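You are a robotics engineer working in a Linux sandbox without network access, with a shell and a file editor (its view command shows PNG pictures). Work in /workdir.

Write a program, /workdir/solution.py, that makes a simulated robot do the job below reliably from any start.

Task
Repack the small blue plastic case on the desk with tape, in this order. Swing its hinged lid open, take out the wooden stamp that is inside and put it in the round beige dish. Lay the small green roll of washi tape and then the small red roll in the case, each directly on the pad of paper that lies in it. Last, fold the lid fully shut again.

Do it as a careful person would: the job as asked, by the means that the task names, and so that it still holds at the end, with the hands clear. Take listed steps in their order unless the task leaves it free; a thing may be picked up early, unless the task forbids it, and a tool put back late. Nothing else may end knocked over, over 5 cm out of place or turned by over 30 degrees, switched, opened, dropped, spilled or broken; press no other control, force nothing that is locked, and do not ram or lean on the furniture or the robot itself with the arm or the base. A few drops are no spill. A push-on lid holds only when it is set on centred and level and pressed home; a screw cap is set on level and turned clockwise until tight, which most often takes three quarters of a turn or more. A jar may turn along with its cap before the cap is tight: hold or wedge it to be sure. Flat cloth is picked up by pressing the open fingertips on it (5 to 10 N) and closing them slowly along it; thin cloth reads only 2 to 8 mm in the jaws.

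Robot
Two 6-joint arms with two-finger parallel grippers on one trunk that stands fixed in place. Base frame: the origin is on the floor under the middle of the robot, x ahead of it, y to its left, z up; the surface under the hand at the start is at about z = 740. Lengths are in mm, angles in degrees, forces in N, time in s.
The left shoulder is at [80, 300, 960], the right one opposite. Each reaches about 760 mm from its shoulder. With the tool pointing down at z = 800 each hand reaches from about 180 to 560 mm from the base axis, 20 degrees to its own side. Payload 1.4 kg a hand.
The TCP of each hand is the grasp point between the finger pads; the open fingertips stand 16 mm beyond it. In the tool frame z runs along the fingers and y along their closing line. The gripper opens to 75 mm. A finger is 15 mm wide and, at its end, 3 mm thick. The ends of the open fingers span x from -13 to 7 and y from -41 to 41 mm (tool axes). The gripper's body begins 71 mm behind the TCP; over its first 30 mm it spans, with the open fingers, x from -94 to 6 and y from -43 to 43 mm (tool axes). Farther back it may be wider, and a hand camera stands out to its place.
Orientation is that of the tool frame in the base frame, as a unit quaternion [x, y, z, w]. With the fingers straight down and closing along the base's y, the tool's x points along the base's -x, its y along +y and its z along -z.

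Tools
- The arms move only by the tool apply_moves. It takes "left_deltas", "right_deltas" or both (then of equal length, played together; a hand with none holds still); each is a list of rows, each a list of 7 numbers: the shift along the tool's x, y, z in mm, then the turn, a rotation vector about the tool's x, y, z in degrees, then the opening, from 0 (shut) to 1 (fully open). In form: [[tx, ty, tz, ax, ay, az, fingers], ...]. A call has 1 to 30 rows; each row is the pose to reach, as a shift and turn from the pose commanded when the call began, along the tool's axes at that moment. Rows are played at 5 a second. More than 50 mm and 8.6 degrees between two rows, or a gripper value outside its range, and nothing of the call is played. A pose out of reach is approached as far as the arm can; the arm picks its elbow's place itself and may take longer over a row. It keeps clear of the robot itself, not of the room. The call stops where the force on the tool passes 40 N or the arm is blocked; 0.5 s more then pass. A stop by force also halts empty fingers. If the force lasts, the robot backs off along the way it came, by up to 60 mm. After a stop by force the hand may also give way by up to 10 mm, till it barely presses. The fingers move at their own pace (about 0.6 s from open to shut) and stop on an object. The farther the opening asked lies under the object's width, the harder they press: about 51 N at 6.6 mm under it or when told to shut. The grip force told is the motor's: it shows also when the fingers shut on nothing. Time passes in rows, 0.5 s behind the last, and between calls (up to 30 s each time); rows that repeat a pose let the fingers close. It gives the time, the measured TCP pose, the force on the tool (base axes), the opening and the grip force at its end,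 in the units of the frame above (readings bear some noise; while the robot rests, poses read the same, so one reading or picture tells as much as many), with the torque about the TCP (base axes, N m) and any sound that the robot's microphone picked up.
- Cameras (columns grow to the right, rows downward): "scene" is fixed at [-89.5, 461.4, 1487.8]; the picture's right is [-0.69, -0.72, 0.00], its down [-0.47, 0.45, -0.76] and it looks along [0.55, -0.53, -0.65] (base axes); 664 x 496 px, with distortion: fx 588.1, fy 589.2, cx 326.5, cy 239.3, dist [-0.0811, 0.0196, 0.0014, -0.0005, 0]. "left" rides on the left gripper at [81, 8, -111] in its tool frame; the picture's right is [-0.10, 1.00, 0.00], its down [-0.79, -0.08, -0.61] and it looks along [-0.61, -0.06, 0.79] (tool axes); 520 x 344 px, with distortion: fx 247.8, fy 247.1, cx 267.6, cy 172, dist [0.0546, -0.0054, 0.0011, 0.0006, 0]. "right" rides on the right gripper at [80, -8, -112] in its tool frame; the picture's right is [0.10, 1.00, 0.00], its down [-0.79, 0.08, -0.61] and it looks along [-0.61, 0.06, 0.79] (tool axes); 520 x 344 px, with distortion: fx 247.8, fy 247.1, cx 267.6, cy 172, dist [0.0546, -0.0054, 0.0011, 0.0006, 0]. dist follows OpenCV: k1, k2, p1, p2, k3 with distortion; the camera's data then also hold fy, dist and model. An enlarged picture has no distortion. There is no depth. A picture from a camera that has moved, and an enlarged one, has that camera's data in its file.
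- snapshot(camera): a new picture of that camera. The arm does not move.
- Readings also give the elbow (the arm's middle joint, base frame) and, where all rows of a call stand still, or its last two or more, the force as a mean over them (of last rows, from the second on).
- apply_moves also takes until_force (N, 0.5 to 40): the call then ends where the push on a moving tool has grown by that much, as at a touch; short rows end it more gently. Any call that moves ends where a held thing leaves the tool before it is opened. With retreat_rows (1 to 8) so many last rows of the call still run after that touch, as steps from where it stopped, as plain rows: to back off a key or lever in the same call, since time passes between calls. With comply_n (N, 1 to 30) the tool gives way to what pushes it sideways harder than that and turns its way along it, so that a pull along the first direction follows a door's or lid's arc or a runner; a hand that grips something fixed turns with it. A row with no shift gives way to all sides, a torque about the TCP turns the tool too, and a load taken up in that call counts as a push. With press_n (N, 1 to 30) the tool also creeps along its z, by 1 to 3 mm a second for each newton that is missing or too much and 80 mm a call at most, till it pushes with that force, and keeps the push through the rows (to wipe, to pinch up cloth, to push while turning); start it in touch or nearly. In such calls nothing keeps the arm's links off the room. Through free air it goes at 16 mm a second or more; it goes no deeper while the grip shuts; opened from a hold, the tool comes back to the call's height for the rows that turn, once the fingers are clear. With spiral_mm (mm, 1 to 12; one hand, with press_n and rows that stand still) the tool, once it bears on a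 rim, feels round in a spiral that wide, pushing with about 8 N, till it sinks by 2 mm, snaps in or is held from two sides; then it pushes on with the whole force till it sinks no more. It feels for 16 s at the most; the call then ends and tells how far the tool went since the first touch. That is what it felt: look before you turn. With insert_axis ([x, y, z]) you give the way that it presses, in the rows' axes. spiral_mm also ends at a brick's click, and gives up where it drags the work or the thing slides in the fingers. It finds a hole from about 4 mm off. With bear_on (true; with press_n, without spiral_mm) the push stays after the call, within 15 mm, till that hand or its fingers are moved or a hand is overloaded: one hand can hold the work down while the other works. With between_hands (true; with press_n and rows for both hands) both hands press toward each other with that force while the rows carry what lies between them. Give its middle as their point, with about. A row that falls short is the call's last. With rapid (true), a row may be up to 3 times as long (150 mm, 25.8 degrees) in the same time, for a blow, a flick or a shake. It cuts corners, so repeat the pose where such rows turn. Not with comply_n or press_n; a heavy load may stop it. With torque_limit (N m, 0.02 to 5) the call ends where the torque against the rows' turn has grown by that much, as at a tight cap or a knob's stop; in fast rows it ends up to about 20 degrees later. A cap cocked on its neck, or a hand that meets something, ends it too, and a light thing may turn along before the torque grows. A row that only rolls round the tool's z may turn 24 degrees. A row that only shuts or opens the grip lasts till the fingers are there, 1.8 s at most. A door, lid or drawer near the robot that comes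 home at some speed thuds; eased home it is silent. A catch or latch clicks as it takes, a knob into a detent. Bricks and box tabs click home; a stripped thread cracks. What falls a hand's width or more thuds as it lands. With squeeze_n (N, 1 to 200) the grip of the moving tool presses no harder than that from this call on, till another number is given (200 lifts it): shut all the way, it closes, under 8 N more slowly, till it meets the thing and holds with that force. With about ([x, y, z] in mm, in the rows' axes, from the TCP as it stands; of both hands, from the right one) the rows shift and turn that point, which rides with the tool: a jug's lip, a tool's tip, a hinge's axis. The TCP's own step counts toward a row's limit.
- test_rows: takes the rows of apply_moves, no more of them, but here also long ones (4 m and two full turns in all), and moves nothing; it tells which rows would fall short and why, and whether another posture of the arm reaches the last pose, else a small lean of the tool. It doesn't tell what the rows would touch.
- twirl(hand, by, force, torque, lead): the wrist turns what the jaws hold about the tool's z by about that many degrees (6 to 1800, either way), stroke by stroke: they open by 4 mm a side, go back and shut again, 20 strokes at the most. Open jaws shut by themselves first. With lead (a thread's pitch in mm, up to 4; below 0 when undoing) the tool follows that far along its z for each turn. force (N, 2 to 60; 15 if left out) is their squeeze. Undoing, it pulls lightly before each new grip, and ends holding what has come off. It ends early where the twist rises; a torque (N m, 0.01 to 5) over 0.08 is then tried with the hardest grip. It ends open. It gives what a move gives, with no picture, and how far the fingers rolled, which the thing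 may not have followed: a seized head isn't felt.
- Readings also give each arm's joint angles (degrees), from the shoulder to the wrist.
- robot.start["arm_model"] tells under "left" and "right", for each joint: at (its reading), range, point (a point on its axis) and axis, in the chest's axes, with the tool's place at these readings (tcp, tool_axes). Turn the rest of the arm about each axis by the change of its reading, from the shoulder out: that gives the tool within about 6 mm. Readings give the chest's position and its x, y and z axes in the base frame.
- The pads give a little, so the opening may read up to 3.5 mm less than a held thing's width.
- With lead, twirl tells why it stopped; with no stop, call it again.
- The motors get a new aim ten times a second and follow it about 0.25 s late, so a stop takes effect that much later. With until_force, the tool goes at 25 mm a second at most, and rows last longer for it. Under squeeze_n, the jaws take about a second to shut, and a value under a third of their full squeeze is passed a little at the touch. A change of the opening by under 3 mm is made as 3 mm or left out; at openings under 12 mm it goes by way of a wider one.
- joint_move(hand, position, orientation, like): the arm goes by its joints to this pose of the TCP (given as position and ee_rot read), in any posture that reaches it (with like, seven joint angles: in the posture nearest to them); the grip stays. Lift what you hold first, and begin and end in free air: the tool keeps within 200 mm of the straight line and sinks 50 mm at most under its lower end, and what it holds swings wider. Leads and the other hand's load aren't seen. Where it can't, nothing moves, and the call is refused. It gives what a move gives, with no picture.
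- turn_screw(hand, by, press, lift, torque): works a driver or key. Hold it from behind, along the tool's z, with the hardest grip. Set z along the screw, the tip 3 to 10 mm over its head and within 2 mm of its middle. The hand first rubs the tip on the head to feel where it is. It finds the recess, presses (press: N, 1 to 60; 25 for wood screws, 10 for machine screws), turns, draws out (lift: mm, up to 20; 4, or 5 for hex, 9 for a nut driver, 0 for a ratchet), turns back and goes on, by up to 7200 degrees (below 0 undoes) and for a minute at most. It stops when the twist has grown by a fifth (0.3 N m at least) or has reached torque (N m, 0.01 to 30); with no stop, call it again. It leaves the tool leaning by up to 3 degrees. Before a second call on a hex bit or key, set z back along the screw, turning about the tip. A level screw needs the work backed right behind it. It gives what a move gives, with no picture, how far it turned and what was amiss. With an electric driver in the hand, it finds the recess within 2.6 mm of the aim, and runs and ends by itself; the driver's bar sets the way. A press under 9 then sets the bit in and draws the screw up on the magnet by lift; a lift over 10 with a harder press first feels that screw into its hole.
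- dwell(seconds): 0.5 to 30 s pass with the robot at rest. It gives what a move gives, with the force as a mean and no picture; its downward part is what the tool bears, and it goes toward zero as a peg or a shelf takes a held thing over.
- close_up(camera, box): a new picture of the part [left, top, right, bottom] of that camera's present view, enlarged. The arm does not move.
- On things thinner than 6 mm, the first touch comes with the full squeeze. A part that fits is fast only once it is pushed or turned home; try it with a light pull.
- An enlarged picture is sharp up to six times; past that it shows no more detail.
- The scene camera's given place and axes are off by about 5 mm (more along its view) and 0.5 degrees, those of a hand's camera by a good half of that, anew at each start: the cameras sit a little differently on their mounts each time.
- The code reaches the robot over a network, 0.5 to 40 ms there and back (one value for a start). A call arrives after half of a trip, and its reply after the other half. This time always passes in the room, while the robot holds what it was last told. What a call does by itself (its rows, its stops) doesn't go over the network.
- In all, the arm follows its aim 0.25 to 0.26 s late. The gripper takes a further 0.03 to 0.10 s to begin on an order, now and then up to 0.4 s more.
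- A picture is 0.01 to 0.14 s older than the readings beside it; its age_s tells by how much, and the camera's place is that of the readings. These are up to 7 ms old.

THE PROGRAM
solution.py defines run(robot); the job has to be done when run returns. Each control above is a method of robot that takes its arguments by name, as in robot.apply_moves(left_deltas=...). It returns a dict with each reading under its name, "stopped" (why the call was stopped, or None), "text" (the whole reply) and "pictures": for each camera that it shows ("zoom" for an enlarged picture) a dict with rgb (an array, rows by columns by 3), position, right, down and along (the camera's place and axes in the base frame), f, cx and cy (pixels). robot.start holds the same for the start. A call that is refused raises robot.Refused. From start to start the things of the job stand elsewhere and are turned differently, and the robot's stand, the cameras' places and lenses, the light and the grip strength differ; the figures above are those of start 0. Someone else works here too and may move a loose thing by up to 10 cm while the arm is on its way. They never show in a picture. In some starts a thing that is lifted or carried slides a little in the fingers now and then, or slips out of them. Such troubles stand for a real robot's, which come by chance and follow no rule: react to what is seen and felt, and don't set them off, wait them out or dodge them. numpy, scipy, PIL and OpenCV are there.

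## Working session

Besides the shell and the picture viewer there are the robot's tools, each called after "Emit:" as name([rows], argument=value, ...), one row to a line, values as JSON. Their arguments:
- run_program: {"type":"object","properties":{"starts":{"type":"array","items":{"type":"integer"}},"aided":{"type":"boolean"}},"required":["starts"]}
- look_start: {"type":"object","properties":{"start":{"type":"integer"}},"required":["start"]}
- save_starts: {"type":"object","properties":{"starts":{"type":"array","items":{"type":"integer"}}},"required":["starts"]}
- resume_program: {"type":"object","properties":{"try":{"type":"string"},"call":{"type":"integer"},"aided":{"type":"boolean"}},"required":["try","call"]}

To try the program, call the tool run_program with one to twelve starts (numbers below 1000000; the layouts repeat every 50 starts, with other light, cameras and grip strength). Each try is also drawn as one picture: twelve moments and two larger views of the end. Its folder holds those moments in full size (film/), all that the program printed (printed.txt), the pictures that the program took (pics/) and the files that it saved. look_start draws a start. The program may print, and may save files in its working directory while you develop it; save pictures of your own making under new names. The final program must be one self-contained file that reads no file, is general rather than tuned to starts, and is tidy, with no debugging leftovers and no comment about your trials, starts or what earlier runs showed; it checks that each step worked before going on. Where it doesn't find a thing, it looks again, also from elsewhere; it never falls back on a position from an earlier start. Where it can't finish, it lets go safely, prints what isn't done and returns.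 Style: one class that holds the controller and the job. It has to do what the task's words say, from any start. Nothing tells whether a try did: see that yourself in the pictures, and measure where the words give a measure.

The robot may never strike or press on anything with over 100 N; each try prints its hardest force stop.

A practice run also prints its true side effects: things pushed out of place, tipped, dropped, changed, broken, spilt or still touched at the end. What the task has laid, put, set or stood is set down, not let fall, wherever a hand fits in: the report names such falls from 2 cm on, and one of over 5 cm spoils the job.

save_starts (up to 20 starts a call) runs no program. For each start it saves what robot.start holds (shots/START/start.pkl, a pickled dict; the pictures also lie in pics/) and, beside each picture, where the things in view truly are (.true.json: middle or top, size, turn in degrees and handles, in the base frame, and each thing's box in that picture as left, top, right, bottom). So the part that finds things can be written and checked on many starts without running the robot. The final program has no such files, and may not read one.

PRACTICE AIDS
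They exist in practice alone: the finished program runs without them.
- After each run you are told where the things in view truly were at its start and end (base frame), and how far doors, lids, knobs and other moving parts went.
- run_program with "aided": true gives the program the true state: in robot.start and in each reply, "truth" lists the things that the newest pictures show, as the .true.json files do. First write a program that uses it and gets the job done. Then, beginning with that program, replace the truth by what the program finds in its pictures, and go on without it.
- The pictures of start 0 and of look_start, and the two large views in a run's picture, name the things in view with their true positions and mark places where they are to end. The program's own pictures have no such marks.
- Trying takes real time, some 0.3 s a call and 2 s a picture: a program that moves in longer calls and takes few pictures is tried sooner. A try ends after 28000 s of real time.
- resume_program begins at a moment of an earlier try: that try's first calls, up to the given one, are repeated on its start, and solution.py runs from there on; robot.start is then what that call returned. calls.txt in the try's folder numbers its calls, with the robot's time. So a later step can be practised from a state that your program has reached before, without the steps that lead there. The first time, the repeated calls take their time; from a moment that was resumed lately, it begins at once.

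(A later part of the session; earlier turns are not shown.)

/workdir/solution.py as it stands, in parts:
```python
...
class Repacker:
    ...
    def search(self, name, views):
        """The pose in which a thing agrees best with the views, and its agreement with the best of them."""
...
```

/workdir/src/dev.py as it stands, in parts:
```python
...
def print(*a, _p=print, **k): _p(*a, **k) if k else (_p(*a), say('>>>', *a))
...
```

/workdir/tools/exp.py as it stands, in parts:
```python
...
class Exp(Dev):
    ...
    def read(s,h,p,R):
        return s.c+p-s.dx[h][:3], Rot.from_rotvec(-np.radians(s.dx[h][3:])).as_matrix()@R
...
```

View /workdir/view/s.jpg

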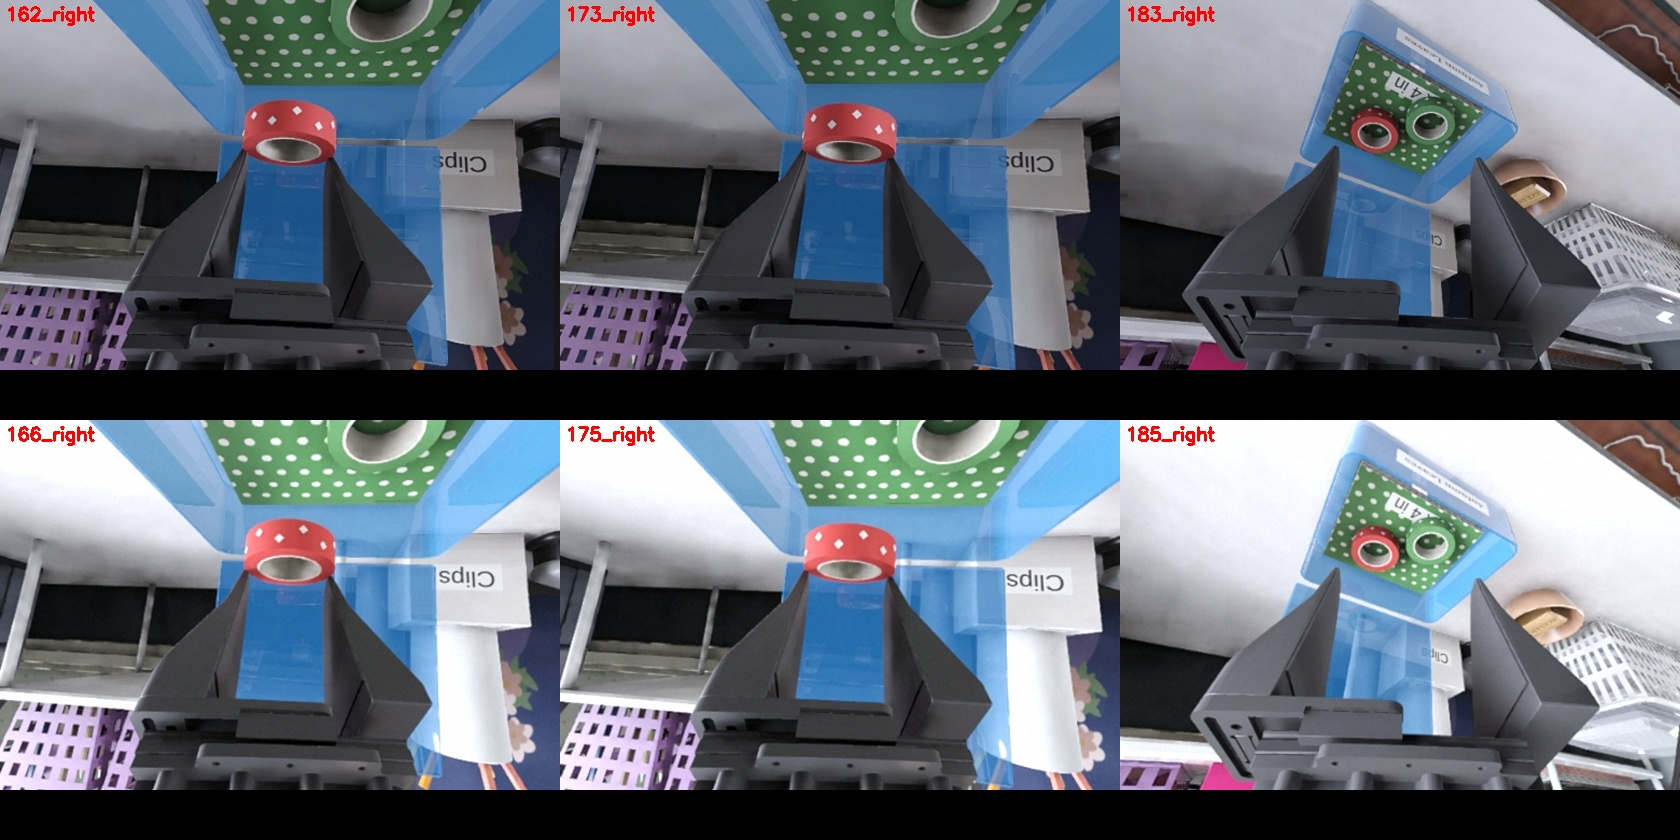

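Emit:
run_program(starts=[340,341,342,343,344,345,346,347,348,349])

```text
start 340: the program ran to its end; ended at 314 s after 166 calls; force stops 1, the hardest at 40 N; side effects: none; picture: runs/086_start340/film.png
truly, at the start (base frame, mm): autumn leaves project case lid middle [509.0, -30.0, 798.0], turned to -0.0 degrees (shut 0.0, open 170.0); rubber stamp middle [510.0, -30.0, 771.0], turned -180.0 degrees; sorting dish middle [555.0, 149.0, 758.0], turned -131.0 degrees; washi tape middle [410.0, -280.0, 747.0], turned -26.0 degrees; paper pad middle [510.0, -30.0, 750.0], turned -90.0 degrees; washi tape middle [571.0, -293.0, 747.0], turned -153.0 degrees; class card middle [450.0, -430.0, 741.0], turned -180.0 degrees; sequin packet middle [586.0, 385.0, 875.0], turned 179.0 degrees; sequin packet middle [582.0, 387.0, 846.0], turned 180.0 degrees; sequin packet middle [586.0, 386.0, 817.0], turned 178.0 degrees; sequin packet middle [581.0, 393.0, 788.0], turned -179.0 degrees; basket middle [585.0, 390.0, 802.0], turned -90.0 degrees; sequin packet middle [582.0, 389.0, 759.0], turned -178.0 degrees; stapler arm middle [685.0, 239.0, 781.0], turned to -0.0 degrees (shut 0.0, open 9.0); project case middle [510.0, -30.0, 768.0], turned -90.0 degrees; stapler middle [685.0, 240.0, 756.0], turned -100.0 degrees
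truly, at the end (base frame, mm): autumn leaves project case lid middle [489.0, -32.0, 798.0], turned to -0.0 degrees (shut 0.0, open 170.0); rubber stamp middle [554.0, 154.0, 760.0], turned 161.0 degrees; sorting dish middle [555.0, 149.0, 758.0], turned -131.0 degrees; washi tape middle [477.0, -8.0, 763.0], turned -2.0 degrees; paper pad middle [500.0, -31.0, 750.0], turned -89.0 degrees; washi tape middle [514.0, -54.0, 763.0], turned -166.0 degrees; sequin packet middle [586.0, 385.0, 875.0], turned 179.0 degrees; sequin packet middle [582.0, 387.0, 846.0], turned 180.0 degrees; class card middle [450.0, -430.0, 741.0], turned -180.0 degrees; sequin packet middle [586.0, 386.0, 817.0], turned 178.0 degrees; basket middle [585.0, 390.0, 802.0], turned -90.0 degrees; sequin packet middle [581.0, 393.0, 788.0], turned -179.0 degrees; sequin packet middle [582.0, 389.0, 759.0], turned -178.0 degrees; coloured pencil middle [698.0, 114.0, 910.0], turned -176.0 degrees; stapler arm middle [685.0, 239.0, 781.0], turned to -0.0 degrees (shut 0.0, open 9.0); gel pen middle [705.0, -209.0, 979.0], turned -31.0 degrees
truly, parts that move: autumn leaves project case lid turns from 0 (shut) to 170 (open) degrees: -0 at the start, -0 to 105.6 on the way, -0 at the end; stapler arm turns from 0 (shut) to 9 (open) degrees: -0 at the start, -0 to -0 on the way, -0 at the end
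The case is repacked and shut.

start 341: the program ran to its end; ended at 322 s after 169 calls; force stops 0; side effects: none; picture: runs/086_start341/film.png
truly, at the start (base frame, mm): autumn leaves project case lid middle [459.0, 20.0, 798.0], turned to -0.0 degrees (shut 0.0, open 170.0); rubber stamp middle [460.0, 20.0, 771.0], turned -180.0 degrees; sorting dish middle [415.0, 199.0, 758.0], turned -22.0 degrees; washi tape middle [533.0, -242.0, 747.0], turned -91.0 degrees; paper pad middle [460.0, 20.0, 750.0], turned -90.0 degrees; washi tape middle [552.0, -133.0, 747.0], turned 153.0 degrees; class card middle [400.0, -380.0, 741.0], turned -180.0 degrees; sequin packet middle [536.0, 435.0, 875.0], turned 179.0 degrees; sequin packet middle [532.0, 437.0, 846.0], turned 180.0 degrees; sequin packet middle [536.0, 436.0, 817.0], turned 178.0 degrees; basket middle [535.0, 440.0, 802.0], turned -90.0 degrees; sequin packet middle [531.0, 443.0, 788.0], turned -179.0 degrees; sequin packet middle [532.0, 439.0, 759.0], turned -178.0 degrees; stapler arm middle [635.0, 289.0, 781.0], turned to -0.0 degrees (shut 0.0, open 9.0); stapler middle [635.0, 290.0, 756.0], turned -100.0 degrees; coloured pencil middle [648.0, 164.0, 910.0], turned -176.0 degrees
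truly, at the end (base frame, mm): autumn leaves project case lid middle [452.0, 21.0, 798.0], turned to -0.0 degrees (shut 0.0, open 170.0); rubber stamp middle [417.0, 199.0, 760.0], turned 161.0 degrees; sorting dish middle [417.0, 199.0, 758.0], turned -22.0 degrees; washi tape middle [435.0, 42.0, 763.0], turned -54.0 degrees; paper pad middle [464.0, 21.0, 750.0], turned -92.0 degrees; washi tape middle [471.0, -2.0, 763.0], turned 98.0 degrees; sequin packet middle [536.0, 435.0, 875.0], turned 179.0 degrees; sequin packet middle [532.0, 437.0, 846.0], turned 180.0 degrees; class card middle [400.0, -380.0, 741.0], turned -180.0 degrees; sequin packet middle [536.0, 436.0, 817.0], turned 178.0 degrees; basket middle [535.0, 440.0, 802.0], turned -90.0 degrees; sequin packet middle [531.0, 443.0, 788.0], turned -179.0 degrees; sequin packet middle [532.0, 439.0, 759.0], turned -178.0 degrees; stapler arm middle [635.0, 289.0, 781.0], turned to -0.0 degrees (shut 0.0, open 9.0); coloured pencil middle [648.0, 164.0, 910.0], turned -176.0 degrees; gel pen middle [655.0, -159.0, 979.0], turned -31.0 degrees
truly, parts that move: autumn leaves project case lid turns from 0 (shut) to 170 (open) degrees: -0 at the start, -0 to 105.5 on the way, -0 at the end; stapler arm turns from 0 (shut) to 9 (open) degrees: -0 at the start, -0 to -0 on the way, -0 at the end
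Trying to lay the green roll in the case: the green roll is no longer where it was
The case is repacked and shut.

start 342: the program ran to its end; ended at 376 s after 199 calls; force stops 0; side effects: none; picture: runs/086_start342/film.png
truly, at the start (base frame, mm): autumn leaves project case lid middle [509.0, 20.0, 798.0], turned to -0.0 degrees (shut 0.0, open 170.0); rubber stamp middle [510.0, 20.0, 771.0], turned -180.0 degrees; sorting dish middle [431.0, 181.0, 758.0], turned -37.0 degrees; washi tape middle [473.0, -147.0, 747.0], turned 92.0 degrees; paper pad middle [510.0, 20.0, 750.0], turned -90.0 degrees; washi tape middle [581.0, -211.0, 747.0], turned 119.0 degrees; class card middle [450.0, -380.0, 741.0], turned -180.0 degrees; sequin packet middle [586.0, 435.0, 875.0], turned 179.0 degrees; sequin packet middle [582.0, 437.0, 846.0], turned 180.0 degrees; sequin packet middle [586.0, 436.0, 817.0], turned 178.0 degrees; sequin packet middle [581.0, 443.0, 788.0], turned -179.0 degrees; basket middle [585.0, 440.0, 802.0], turned -90.0 degrees; sequin packet middle [582.0, 439.0, 759.0], turned -178.0 degrees; stapler arm middle [685.0, 289.0, 781.0], turned to -0.0 degrees (shut 0.0, open 9.0); stapler middle [685.0, 290.0, 756.0], turned -100.0 degrees; project case middle [510.0, 20.0, 768.0], turned -90.0 degrees
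truly, at the end (base frame, mm): autumn leaves project case lid middle [477.0, 19.0, 798.0], turned to -0.0 degrees (shut 0.0, open 170.0); rubber stamp middle [436.0, 180.0, 760.0], turned -109.0 degrees; sorting dish middle [434.0, 181.0, 758.0], turned -37.0 degrees; washi tape middle [464.0, 42.0, 763.0], turned 88.0 degrees; paper pad middle [482.0, 27.0, 750.0], turned -90.0 degrees; washi tape middle [500.0, -6.0, 763.0], turned 99.0 degrees; sequin packet middle [586.0, 435.0, 875.0], turned 179.0 degrees; class card middle [450.0, -380.0, 741.0], turned -180.0 degrees; sequin packet middle [582.0, 437.0, 846.0], turned 180.0 degrees; basket middle [585.0, 440.0, 802.0], turned -90.0 degrees; coloured pencil middle [698.0, 164.0, 910.0], turned -176.0 degrees; gel pen middle [705.0, -159.0, 979.0], turned -31.0 degrees; stapler arm middle [685.0, 289.0, 781.0], turned to -0.0 degrees (shut 0.0, open 9.0); gel pen middle [720.0, -268.0, 1006.0], turned 180.0 degrees; coloured pencil middle [696.0, 148.0, 910.0], turned -117.0 degrees; gel pen middle [717.0, -190.0, 1006.0], turned -177.0 degrees
truly, parts that move: autumn leaves project case lid turns from 0 (shut) to 170 (open) degrees: -0 at the start, -0 to 105.3 on the way, -0 at the end; stapler arm turns from 0 (shut) to 9 (open) degrees: -0 at the start, -0 to -0 on the way, -0 at the end
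Trying to put the stamp in the dish: stopped in row 6 (left hand): the held thing left the tool; the commanded pose is now the measured one
Trying to put the stamp in the dish: the jaws missed the stamp
The case is repacked and shut.

start 343: the program ran to its end; ended at 320 s after 166 calls; force stops 0; side effects: none; picture: runs/086_start343/film.png
truly, at the start (base frame, mm): autumn leaves project case lid middle [459.0, 20.0, 798.0], turned to -0.0 degrees (shut 0.0, open 170.0); rubber stamp middle [460.0, 20.0, 771.0], turned -180.0 degrees; sorting dish middle [490.0, 229.0, 758.0], turned 42.0 degrees; washi tape middle [499.0, -125.0, 747.0], turned -12.0 degrees; paper pad middle [460.0, 20.0, 750.0], turned -90.0 degrees; washi tape middle [515.0, -356.0, 747.0], turned -175.0 degrees; class card middle [400.0, -380.0, 741.0], turned -180.0 degrees; sequin packet middle [536.0, 435.0, 875.0], turned 179.0 degrees; sequin packet middle [532.0, 437.0, 846.0], turned 180.0 degrees; sequin packet middle [536.0, 436.0, 817.0], turned 178.0 degrees; basket middle [535.0, 440.0, 802.0], turned -90.0 degrees; sequin packet middle [531.0, 443.0, 788.0], turned -179.0 degrees; sequin packet middle [532.0, 439.0, 759.0], turned -178.0 degrees; stapler arm middle [635.0, 289.0, 781.0], turned to -0.0 degrees (shut 0.0, open 9.0); stapler middle [635.0, 290.0, 756.0], turned -100.0 degrees; coloured pencil middle [648.0, 164.0, 910.0], turned -176.0 degrees
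truly, at the end (base frame, mm): autumn leaves project case lid middle [452.0, 19.0, 798.0], turned to -0.0 degrees (shut 0.0, open 170.0); rubber stamp middle [402.0, 241.0, 760.0], turned 170.0 degrees; sorting dish middle [406.0, 239.0, 758.0], turned 43.0 degrees; washi tape middle [439.0, 42.0, 763.0], turned -46.0 degrees; paper pad middle [464.0, 19.0, 750.0], turned -92.0 degrees; washi tape middle [477.0, -6.0, 763.0], turned -175.0 degrees; sequin packet middle [536.0, 435.0, 875.0], turned 179.0 degrees; sequin packet middle [532.0, 437.0, 846.0], turned 180.0 degrees; class card middle [400.0, -380.0, 741.0], turned -180.0 degrees; sequin packet middle [536.0, 436.0, 817.0], turned 178.0 degrees; basket middle [535.0, 440.0, 802.0], turned -90.0 degrees; sequin packet middle [531.0, 443.0, 788.0], turned -179.0 degrees; sequin packet middle [532.0, 439.0, 759.0], turned -178.0 degrees; gel pen middle [655.0, -159.0, 979.0], turned -31.0 degrees; coloured pencil middle [648.0, 164.0, 910.0], turned -176.0 degrees; gel pen middle [670.0, -268.0, 1006.0], turned 180.0 degrees
truly, parts that move: autumn leaves project case lid turns from 0 (shut) to 170 (open) degrees: -0 at the start, -0 to 106.6 on the way, -0 at the end; stapler arm turns from 0 (shut) to 9 (open) degrees: -0 at the start, -0 to -0 on the way, -0 at the end
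The case is repacked and shut.

start 344: the program ran to its end; ended at 319 s after 166 calls; force stops 0; side effects: none; picture: runs/086_start344/film.png
truly, at the start (base frame, mm): autumn leaves project case lid middle [409.0, -30.0, 798.0], turned to -0.0 degrees (shut 0.0, open 170.0); rubber stamp middle [410.0, -30.0, 771.0], turned -180.0 degrees; sorting dish middle [313.0, 161.0, 758.0], turned 160.0 degrees; washi tape middle [304.0, -230.0, 747.0], turned 174.0 degrees; paper pad middle [410.0, -30.0, 750.0], turned -90.0 degrees; washi tape middle [506.0, -253.0, 747.0], turned 69.0 degrees; sequin packet middle [486.0, 385.0, 875.0], turned 179.0 degrees; sequin packet middle [482.0, 387.0, 846.0], turned 180.0 degrees; sequin packet middle [486.0, 386.0, 817.0], turned 178.0 degrees; basket middle [485.0, 390.0, 802.0], turned -90.0 degrees; sequin packet middle [481.0, 393.0, 788.0], turned -179.0 degrees; sequin packet middle [482.0, 389.0, 759.0], turned -178.0 degrees; class card middle [350.0, -430.0, 741.0], turned -180.0 degrees; stapler arm middle [585.0, 239.0, 781.0], turned to -0.0 degrees (shut 0.0, open 9.0); stapler middle [585.0, 240.0, 756.0], turned -100.0 degrees; gel pen middle [620.0, -318.0, 1006.0], turned 180.0 degrees
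truly, at the end (base frame, mm): autumn leaves project case lid middle [402.0, -29.0, 798.0], turned to -0.0 degrees (shut 0.0, open 170.0); rubber stamp middle [314.0, 161.0, 760.0], turned 131.0 degrees; sorting dish middle [314.0, 160.0, 758.0], turned 159.0 degrees; washi tape middle [392.0, -6.0, 763.0], turned 134.0 degrees; paper pad middle [413.0, -29.0, 750.0], turned -89.0 degrees; washi tape middle [429.0, -52.0, 763.0], turned 60.0 degrees; class card middle [350.0, -430.0, 741.0], turned -180.0 degrees; basket middle [485.0, 390.0, 802.0], turned -90.0 degrees; sequin packet middle [482.0, 389.0, 759.0], turned -178.0 degrees; gel pen middle [605.0, -209.0, 979.0], turned -31.0 degrees; gel pen middle [620.0, -318.0, 1006.0], turned 180.0 degrees; gel pen middle [617.0, -240.0, 1006.0], turned -177.0 degrees; coloured pencil middle [598.0, 114.0, 910.0], turned -176.0 degrees; stapler arm middle [585.0, 239.0, 781.0], turned to -0.0 degrees (shut 0.0, open 9.0); gel pen middle [620.0, -350.0, 1006.0], turned 180.0 degrees; coloured pencil middle [596.0, 98.0, 910.0], turned -117.0 degrees
truly, parts that move: autumn leaves project case lid turns from 0 (shut) to 170 (open) degrees: -0 at the start, -0 to 105.5 on the way, -0 at the end; stapler arm turns from 0 (shut) to 9 (open) degrees: -0 at the start, -0 to -0 on the way, -0 at the end
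The case is repacked and shut.

start 345: the program ran to its end; ended at 324 s after 165 calls; force stops 0; side effects: none; picture: runs/086_start345/film.png
truly, at the start (base frame, mm): autumn leaves project case lid middle [409.0, 20.0, 798.0], turned to -0.0 degrees (shut 0.0, open 170.0); rubber stamp middle [410.0, 20.0, 771.0], turned -180.0 degrees; sorting dish middle [322.0, 326.0, 758.0], turned 156.0 degrees; washi tape middle [462.0, -209.0, 747.0], turned 126.0 degrees; paper pad middle [410.0, 20.0, 750.0], turned -90.0 degrees; washi tape middle [519.0, -344.0, 747.0], turned 71.0 degrees; sequin packet middle [486.0, 435.0, 875.0], turned 179.0 degrees; sequin packet middle [482.0, 437.0, 846.0], turned 180.0 degrees; class card middle [350.0, -380.0, 741.0], turned -180.0 degrees; sequin packet middle [486.0, 436.0, 817.0], turned 178.0 degrees; basket middle [485.0, 440.0, 802.0], turned -90.0 degrees; sequin packet middle [481.0, 443.0, 788.0], turned -179.0 degrees; sequin packet middle [482.0, 439.0, 759.0], turned -178.0 degrees; stapler arm middle [585.0, 289.0, 781.0], turned to -0.0 degrees (shut 0.0, open 9.0); stapler middle [585.0, 290.0, 756.0], turned -100.0 degrees; coloured pencil middle [598.0, 164.0, 910.0], turned -176.0 degrees
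truly, at the end (base frame, mm): autumn leaves project case lid middle [405.0, 20.0, 798.0], turned to -0.0 degrees (shut 0.0, open 170.0); rubber stamp middle [322.0, 328.0, 760.0], turned -131.0 degrees; sorting dish middle [325.0, 327.0, 758.0], turned 155.0 degrees; washi tape middle [390.0, 41.0, 763.0], turned 130.0 degrees; paper pad middle [416.0, 19.0, 750.0], turned -92.0 degrees; washi tape middle [428.0, -8.0, 763.0], turned 70.0 degrees; sequin packet middle [486.0, 435.0, 875.0], turned 179.0 degrees; sequin packet middle [482.0, 437.0, 846.0], turned 180.0 degrees; sequin packet middle [486.0, 436.0, 817.0], turned 178.0 degrees; class card middle [350.0, -380.0, 741.0], turned -180.0 degrees; basket middle [485.0, 440.0, 802.0], turned -90.0 degrees; sequin packet middle [481.0, 443.0, 788.0], turned -179.0 degrees; sequin packet middle [482.0, 439.0, 759.0], turned -178.0 degrees; coloured pencil middle [598.0, 164.0, 910.0], turned -176.0 degrees; stapler arm middle [585.0, 289.0, 781.0], turned to -0.0 degrees (shut 0.0, open 9.0); coloured pencil middle [596.0, 148.0, 910.0], turned -117.0 degrees
truly, parts that move: autumn leaves project case lid turns from 0 (shut) to 170 (open) degrees: -0 at the start, -0 to 106.2 on the way, -0 at the end; stapler arm turns from 0 (shut) to 9 (open) degrees: -0 at the start, -0 to -0 on the way, -0 at the end
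The case is repacked and shut.

start 346: the program ran to its end; ended at 315 s after 165 calls; force stops 0; side effects: none; picture: runs/086_start346/film.png
truly, at the start (base frame, mm): autumn leaves project case lid middle [459.0, -30.0, 798.0], turned to -0.0 degrees (shut 0.0, open 170.0); rubber stamp middle [460.0, -30.0, 771.0], turned -180.0 degrees; sorting dish middle [367.0, 130.0, 758.0], turned -20.0 degrees; washi tape middle [391.0, -213.0, 747.0], turned 114.0 degrees; paper pad middle [460.0, -30.0, 750.0], turned -90.0 degrees; washi tape middle [525.0, -210.0, 747.0], turned -40.0 degrees; sequin packet middle [536.0, 385.0, 875.0], turned 179.0 degrees; sequin packet middle [532.0, 387.0, 846.0], turned 180.0 degrees; sequin packet middle [536.0, 386.0, 817.0], turned 178.0 degrees; class card middle [400.0, -430.0, 741.0], turned -180.0 degrees; sequin packet middle [531.0, 393.0, 788.0], turned -179.0 degrees; basket middle [535.0, 390.0, 802.0], turned -90.0 degrees; sequin packet middle [532.0, 389.0, 759.0], turned -178.0 degrees; stapler arm middle [635.0, 239.0, 781.0], turned to -0.0 degrees (shut 0.0, open 9.0); stapler middle [635.0, 240.0, 756.0], turned -100.0 degrees; gel pen middle [655.0, -209.0, 979.0], turned -31.0 degrees
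truly, at the end (base frame, mm): autumn leaves project case lid middle [450.0, -33.0, 798.0], turned to -0.0 degrees (shut 0.0, open 170.0); rubber stamp middle [366.0, 136.0, 760.0], turned 151.0 degrees; sorting dish middle [368.0, 132.0, 758.0], turned -20.0 degrees; washi tape middle [435.0, -10.0, 763.0], turned 125.0 degrees; paper pad middle [461.0, -31.0, 750.0], turned -88.0 degrees; washi tape middle [474.0, -56.0, 763.0], turned -58.0 degrees; sequin packet middle [536.0, 385.0, 875.0], turned 179.0 degrees; sequin packet middle [532.0, 387.0, 846.0], turned 180.0 degrees; class card middle [400.0, -430.0, 741.0], turned -180.0 degrees; basket middle [535.0, 390.0, 802.0], turned -90.0 degrees; coloured pencil middle [648.0, 114.0, 910.0], turned -176.0 degrees; stapler arm middle [635.0, 239.0, 781.0], turned to -0.0 degrees (shut 0.0, open 9.0); gel pen middle [655.0, -209.0, 979.0], turned -31.0 degrees; coloured pencil middle [646.0, 98.0, 910.0], turned -117.0 degrees; gel pen middle [667.0, -240.0, 1006.0], turned -177.0 degrees; gel pen middle [670.0, -318.0, 1006.0], turned 180.0 degrees
truly, parts that move: autumn leaves project case lid turns from 0 (shut) to 170 (open) degrees: -0 at the start, -0 to 107.1 on the way, -0 at the end; stapler arm turns from 0 (shut) to 9 (open) degrees: -0 at the start, -0 to -0 on the way, -0 at the end
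The case is repacked and shut.

start 347: the program ran to its end; ended at 308 s after 162 calls; force stops 0; side effects: none; picture: runs/086_start347/film.png
truly, at the start (base frame, mm): autumn leaves project case lid middle [459.0, 70.0, 798.0], turned to -0.0 degrees (shut 0.0, open 170.0); rubber stamp middle [460.0, 70.0, 771.0], turned -180.0 degrees; sorting dish middle [405.0, 279.0, 758.0], turned 121.0 degrees; washi tape middle [383.0, -221.0, 747.0], turned -82.0 degrees; paper pad middle [460.0, 70.0, 750.0], turned -90.0 degrees; washi tape middle [524.0, -250.0, 747.0], turned 163.0 degrees; class card middle [400.0, -330.0, 741.0], turned -180.0 degrees; sequin packet middle [536.0, 485.0, 875.0], turned 179.0 degrees; sequin packet middle [532.0, 487.0, 846.0], turned 180.0 degrees; sequin packet middle [536.0, 486.0, 817.0], turned 178.0 degrees; basket middle [535.0, 490.0, 802.0], turned -90.0 degrees; sequin packet middle [531.0, 493.0, 788.0], turned -179.0 degrees; stapler arm middle [635.0, 339.0, 781.0], turned to -0.0 degrees (shut 0.0, open 9.0); sequin packet middle [532.0, 489.0, 759.0], turned -178.0 degrees; stapler middle [635.0, 340.0, 756.0], turned -100.0 degrees; project case middle [460.0, 70.0, 768.0], turned -90.0 degrees
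truly, at the end (base frame, mm): autumn leaves project case lid middle [453.0, 72.0, 798.0], turned to -0.0 degrees (shut 0.0, open 170.0); rubber stamp middle [405.0, 282.0, 760.0], turned -179.0 degrees; sorting dish middle [408.0, 279.0, 758.0], turned 121.0 degrees; washi tape middle [437.0, 93.0, 763.0], turned -73.0 degrees; paper pad middle [464.0, 73.0, 750.0], turned -91.0 degrees; washi tape middle [477.0, 49.0, 763.0], turned 143.0 degrees; sequin packet middle [536.0, 485.0, 875.0], turned 179.0 degrees; sequin packet middle [532.0, 487.0, 846.0], turned 180.0 degrees; class card middle [401.0, -331.0, 741.0], turned -180.0 degrees; sequin packet middle [536.0, 486.0, 817.0], turned 178.0 degrees; basket middle [535.0, 490.0, 802.0], turned -90.0 degrees; sequin packet middle [531.0, 493.0, 788.0], turned -179.0 degrees; sequin packet middle [532.0, 489.0, 759.0], turned -178.0 degrees; gel pen middle [655.0, -109.0, 979.0], turned -31.0 degrees; stapler arm middle [635.0, 339.0, 781.0], turned to -0.0 degrees (shut 0.0, open 9.0); gel pen middle [670.0, -218.0, 1006.0], turned 180.0 degrees
truly, parts that move: autumn leaves project case lid turns from 0 (shut) to 170 (open) degrees: -0 at the start, -0 to 107 on the way, -0 at the end; stapler arm turns from 0 (shut) to 9 (open) degrees: -0 at the start, -0 to -0 on the way, -0 at the end; gooseneck lamp power switch slides from 0 (shut) to 14 (open) mm: 0 at the start, 0 to 0 on the way, 0 at the end
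The case is repacked and shut.

start 348: the program ran to its end; ended at 321 s after 167 calls; force stops 0; side effects: none; picture: runs/086_start348/film.png
truly, at the start (base frame, mm): autumn leaves project case lid middle [509.0, 20.0, 798.0], turned to -0.0 degrees (shut 0.0, open 170.0); rubber stamp middle [510.0, 20.0, 771.0], turned -180.0 degrees; sorting dish middle [479.0, 245.0, 758.0], turned 134.0 degrees; washi tape middle [425.0, -143.0, 747.0], turned 157.0 degrees; paper pad middle [510.0, 20.0, 750.0], turned -90.0 degrees; washi tape middle [616.0, -116.0, 747.0], turned 57.0 degrees; class card middle [450.0, -380.0, 741.0], turned -180.0 degrees; sequin packet middle [586.0, 435.0, 875.0], turned 179.0 degrees; sequin packet middle [582.0, 437.0, 846.0], turned 180.0 degrees; sequin packet middle [586.0, 436.0, 817.0], turned 178.0 degrees; sequin packet middle [581.0, 443.0, 788.0], turned -179.0 degrees; basket middle [585.0, 440.0, 802.0], turned -90.0 degrees; sequin packet middle [582.0, 439.0, 759.0], turned -178.0 degrees; stapler arm middle [685.0, 289.0, 781.0], turned to -0.0 degrees (shut 0.0, open 9.0); stapler middle [685.0, 290.0, 756.0], turned -100.0 degrees; project case middle [510.0, 20.0, 768.0], turned -90.0 degrees
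truly, at the end (base frame, mm): autumn leaves project case lid middle [475.0, 22.0, 798.0], turned to -0.0 degrees (shut 0.0, open 170.0); rubber stamp middle [431.0, 295.0, 760.0], turned 180.0 degrees; sorting dish middle [435.0, 294.0, 758.0], turned 135.0 degrees; washi tape middle [462.0, 45.0, 763.0], turned 156.0 degrees; paper pad middle [486.0, 24.0, 750.0], turned -90.0 degrees; washi tape middle [502.0, -2.0, 763.0], turned -2.0 degrees; sequin packet middle [586.0, 435.0, 875.0], turned 179.0 degrees; sequin packet middle [582.0, 437.0, 846.0], turned 180.0 degrees; class card middle [450.0, -380.0, 741.0], turned -180.0 degrees; basket middle [585.0, 440.0, 802.0], turned -90.0 degrees; coloured pencil middle [698.0, 164.0, 910.0], turned -176.0 degrees; stapler arm middle [685.0, 289.0, 781.0], turned to -0.0 degrees (shut 0.0, open 9.0); gel pen middle [705.0, -159.0, 979.0], turned -31.0 degrees; coloured pencil middle [696.0, 148.0, 910.0], turned -117.0 degrees; gel pen middle [717.0, -190.0, 1006.0], turned -177.0 degrees; gel pen middle [720.0, -268.0, 1006.0], turned 180.0 degrees
truly, parts that move: autumn leaves project case lid turns from 0 (shut) to 170 (open) degrees: -0 at the start, -0 to 107.8 on the way, -0 at the end; stapler arm turns from 0 (shut) to 9 (open) degrees: -0 at the start, -0 to -0 on the way, -0 at the end
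The case is repacked and shut.

start 349: the program ran to its end; ended at 313 s after 163 calls; force stops 0; side effects: none; picture: runs/086_start349/film.png
truly, at the start (base frame, mm): autumn leaves project case lid middle [459.0, 70.0, 798.0], turned to -0.0 degrees (shut 0.0, open 170.0); rubber stamp middle [460.0, 70.0, 771.0], turned -180.0 degrees; sorting dish middle [470.0, 254.0, 758.0], turned 156.0 degrees; washi tape middle [426.0, -169.0, 747.0], turned -17.0 degrees; paper pad middle [460.0, 70.0, 750.0], turned -90.0 degrees; washi tape middle [419.0, -76.0, 747.0], turned 100.0 degrees; class card middle [400.0, -330.0, 741.0], turned -180.0 degrees; sequin packet middle [536.0, 485.0, 875.0], turned 179.0 degrees; sequin packet middle [532.0, 487.0, 846.0], turned 180.0 degrees; sequin packet middle [536.0, 486.0, 817.0], turned 178.0 degrees; basket middle [535.0, 490.0, 802.0], turned -90.0 degrees; sequin packet middle [531.0, 493.0, 788.0], turned -179.0 degrees; stapler arm middle [635.0, 339.0, 781.0], turned to -0.0 degrees (shut 0.0, open 9.0); coloured pencil middle [648.0, 214.0, 910.0], turned -176.0 degrees; sequin packet middle [532.0, 489.0, 759.0], turned -178.0 degrees; coloured pencil middle [646.0, 198.0, 910.0], turned -117.0 degrees
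truly, at the end (base frame, mm): autumn leaves project case lid middle [457.0, 69.0, 798.0], turned to -0.0 degrees (shut 0.0, open 170.0); rubber stamp middle [471.0, 257.0, 760.0], turned 171.0 degrees; sorting dish middle [471.0, 255.0, 758.0], turned 156.0 degrees; washi tape middle [439.0, 90.0, 763.0], turned -1.0 degrees; paper pad middle [468.0, 69.0, 750.0], turned -92.0 degrees; washi tape middle [481.0, 46.0, 763.0], turned 42.0 degrees; sequin packet middle [536.0, 485.0, 875.0], turned 179.0 degrees; sequin packet middle [532.0, 487.0, 846.0], turned 180.0 degrees; class card middle [400.0, -330.0, 741.0], turned -180.0 degrees; basket middle [535.0, 490.0, 802.0], turned -90.0 degrees; coloured pencil middle [648.0, 214.0, 910.0], turned -176.0 degrees; stapler arm middle [635.0, 339.0, 781.0], turned to -0.0 degrees (shut 0.0, open 9.0); coloured pencil middle [646.0, 198.0, 910.0], turned -117.0 degrees; gel pen middle [655.0, -109.0, 979.0], turned -31.0 degrees; coloured pencil middle [662.0, 220.0, 910.0], turned 124.0 degrees; gel pen middle [670.0, -218.0, 1006.0], turned 180.0 degrees
truly, parts that move: autumn leaves project case lid turns from 0 (shut) to 170 (open) degrees: -0 at the start, -0 to 105.3 on the way, -0 at the end; stapler arm turns from 0 (shut) to 9 (open) degrees: -0 at the start, -0 to -0 on the way, -0 at the end
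The case is repacked and shut.
```

```bash
cd /workdir && sed -n '36,56p' runs/086_start340/calls.txt | tr '\n' ';'; echo; grep -i -n "stop\|force" runs/086_start340/calls.txt | head; ls runs/086_start340/pics/*.png | sed 's/.*\///' | tr '\n' ' ' | cut -c1-900; echo; ls runs/086_start349/pics/*.png | sed 's/.*\///' | tr '\n' ' ' | cut -c1-900; echo
python - <<'E'
import ast,re
src=open('solution.py').read(); t=ast.parse(src)
names=[n.id for n in ast.walk(t) if isinstance(n,ast.Name) and isinstance(n.ctx,ast.Load)]
attrs=[n.attr for n in ast.walk(t) if isinstance(n,ast.Attribute) and isinstance(n.ctx,ast.Load)]
top=[x.id for n in t.body if isinstance(n,ast.Assign) for tt in n.targets for x in ast.walk(tt) if isinstance(x,ast.Name)]
imp=[a.asname or a.name for n in t.body if isinstance(n,(ast.Import,ast.ImportFrom)) for a in n.names]
print('unused top',[x for x in top+imp if x not in names])
print('unused defs',[n.name for n in ast.walk(t) if isinstance(n,ast.FunctionDef) and n.name not in names+attrs])
print('unused attrs',{n.attr for n in ast.walk(t) if isinstance(n,ast.Attribute) and isinstance(n.ctx,ast.Store) and n.attr not in attrs})
for f in ast.walk(t):
    if isinstance(f,ast.FunctionDef):
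        L={n.id for n in ast.walk(f) if isinstance(n,ast.Name) and isinstance(n.ctx,ast.Load)}
        S={n.id for n in ast.walk(f) if isinstance(n,ast.Name) and isinstance(n.ctx,ast.Store)}|{a.arg for a in f.args.args}
        u=S-L-{'_','self'}
        if u: print('unused local',f.name,u)
print('classes',[n.name for n in t.body if isinstance(n,ast.ClassDef)])
print([l for l in src.split('\n') if re.search(r'open\(|truth|pickle|imwrite|TODO|debug|print\(',l)])
E
```

```text
36 58.0 s apply_moves;37 59.0 s apply_moves;38 60.0 s apply_moves;39 61.1 s apply_moves;40 64.4 s apply_moves;41 65.3 s apply_moves;42 66.3 s apply_moves;43 67.2 s apply_moves;44 68.1 s apply_moves;45 69.0 s apply_moves;46 73.0 s apply_moves;47 73.0 s snapshot;48 77.0 s apply_moves;49 81.2 s apply_moves;50 81.2 s snapshot;51 83.2 s snapshot;52 86.8 s apply_moves;53 87.7 s apply_moves;54 88.7 s apply_moves;55 89.8 s apply_moves;56 91.5 s apply_moves;
000_left.png 000_right.png 000_scene.png 001_scene.png 002_left.png 003_right.png 004_scene.png 005_left.png 006_right.png 007_scene.png 008_left.png 009_right.png 010_scene.png 011_left.png 012_right.png 014_left.png 017_left.png 019_right.png 022_right.png 024_left.png 025_right.png 033_left.png 034_right.png 039_right.png 041_right.png 056_right.png 060_left.png 061_right.png 073_left.png 074_right.png 078_right.png 090_right.png 094_left.png 097_left.png 098_left.png 100_left.png 102_left.png 109_left.png 120_left.png 123_right.png 126_right.png 128_right.png 134_right.png 145_right.png 148_right.png 151_right.png 153_right.png 160_right.png 172_right.png 177_right.png 185_right.png 187_right.png 194_left.png 195_right.png 

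000_left.png 000_right.png 000_scene.png 001_scene.png 002_left.png 003_right.png 004_scene.png 005_left.png 006_right.png 007_scene.png 008_left.png 009_right.png 010_scene.png 011_left.png 012_right.png 014_left.png 017_left.png 020_right.png 022_right.png 025_left.png 026_right.png 034_left.png 035_right.png 041_left.png 043_left.png 058_left.png 062_left.png 063_right.png 073_left.png 074_right.png 078_left.png 090_left.png 094_left.png 096_left.png 097_left.png 100_left.png 102_left.png 108_left.png 120_left.png 123_right.png 126_right.png 128_right.png 135_right.png 146_right.png 150_right.png 152_right.png 154_right.png 160_right.png 171_right.png 175_left.png 184_left.png 186_left.png 193_left.png 194_right.png 

unused top []
unused defs ['__init__']
unused attrs set()
classes ['Repacker']
['                print(f"Trying to {words}: {setback}")', '        print("Not done: " + "; ".join(undone) if undone else "The case is repacked and shut.")']
```

```bash
cd /workdir && cmp solution.py keep/solution_084.py && echo same && wc -l solution.py && python -c "import ast;t=ast.parse(open('solution.py').read());print([ (type(n).__name__,getattr(n,'name','')) for n in t.body if isinstance(n,(ast.ClassDef,ast.FunctionDef))])" && grep -nE "open\(|pickle|imwrite|truth|\.save\(" solution.py; ls; ls -d */ | head -50
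```

```text
same
1445 solution.py
[('FunctionDef', 'turn'), ('FunctionDef', 'turn_between'), ('FunctionDef', 'facing'), ('FunctionDef', 'apart'), ('FunctionDef', 'block'), ('FunctionDef', 'prism'), ('ClassDef', 'Repacker'), ('FunctionDef', 'run')]
__pycache__
keep
pics
runs
shots
solution.py
src
start0
tools
view
__pycache__/
keep/
pics/
runs/
shots/
src/
start0/
tools/
view/
```

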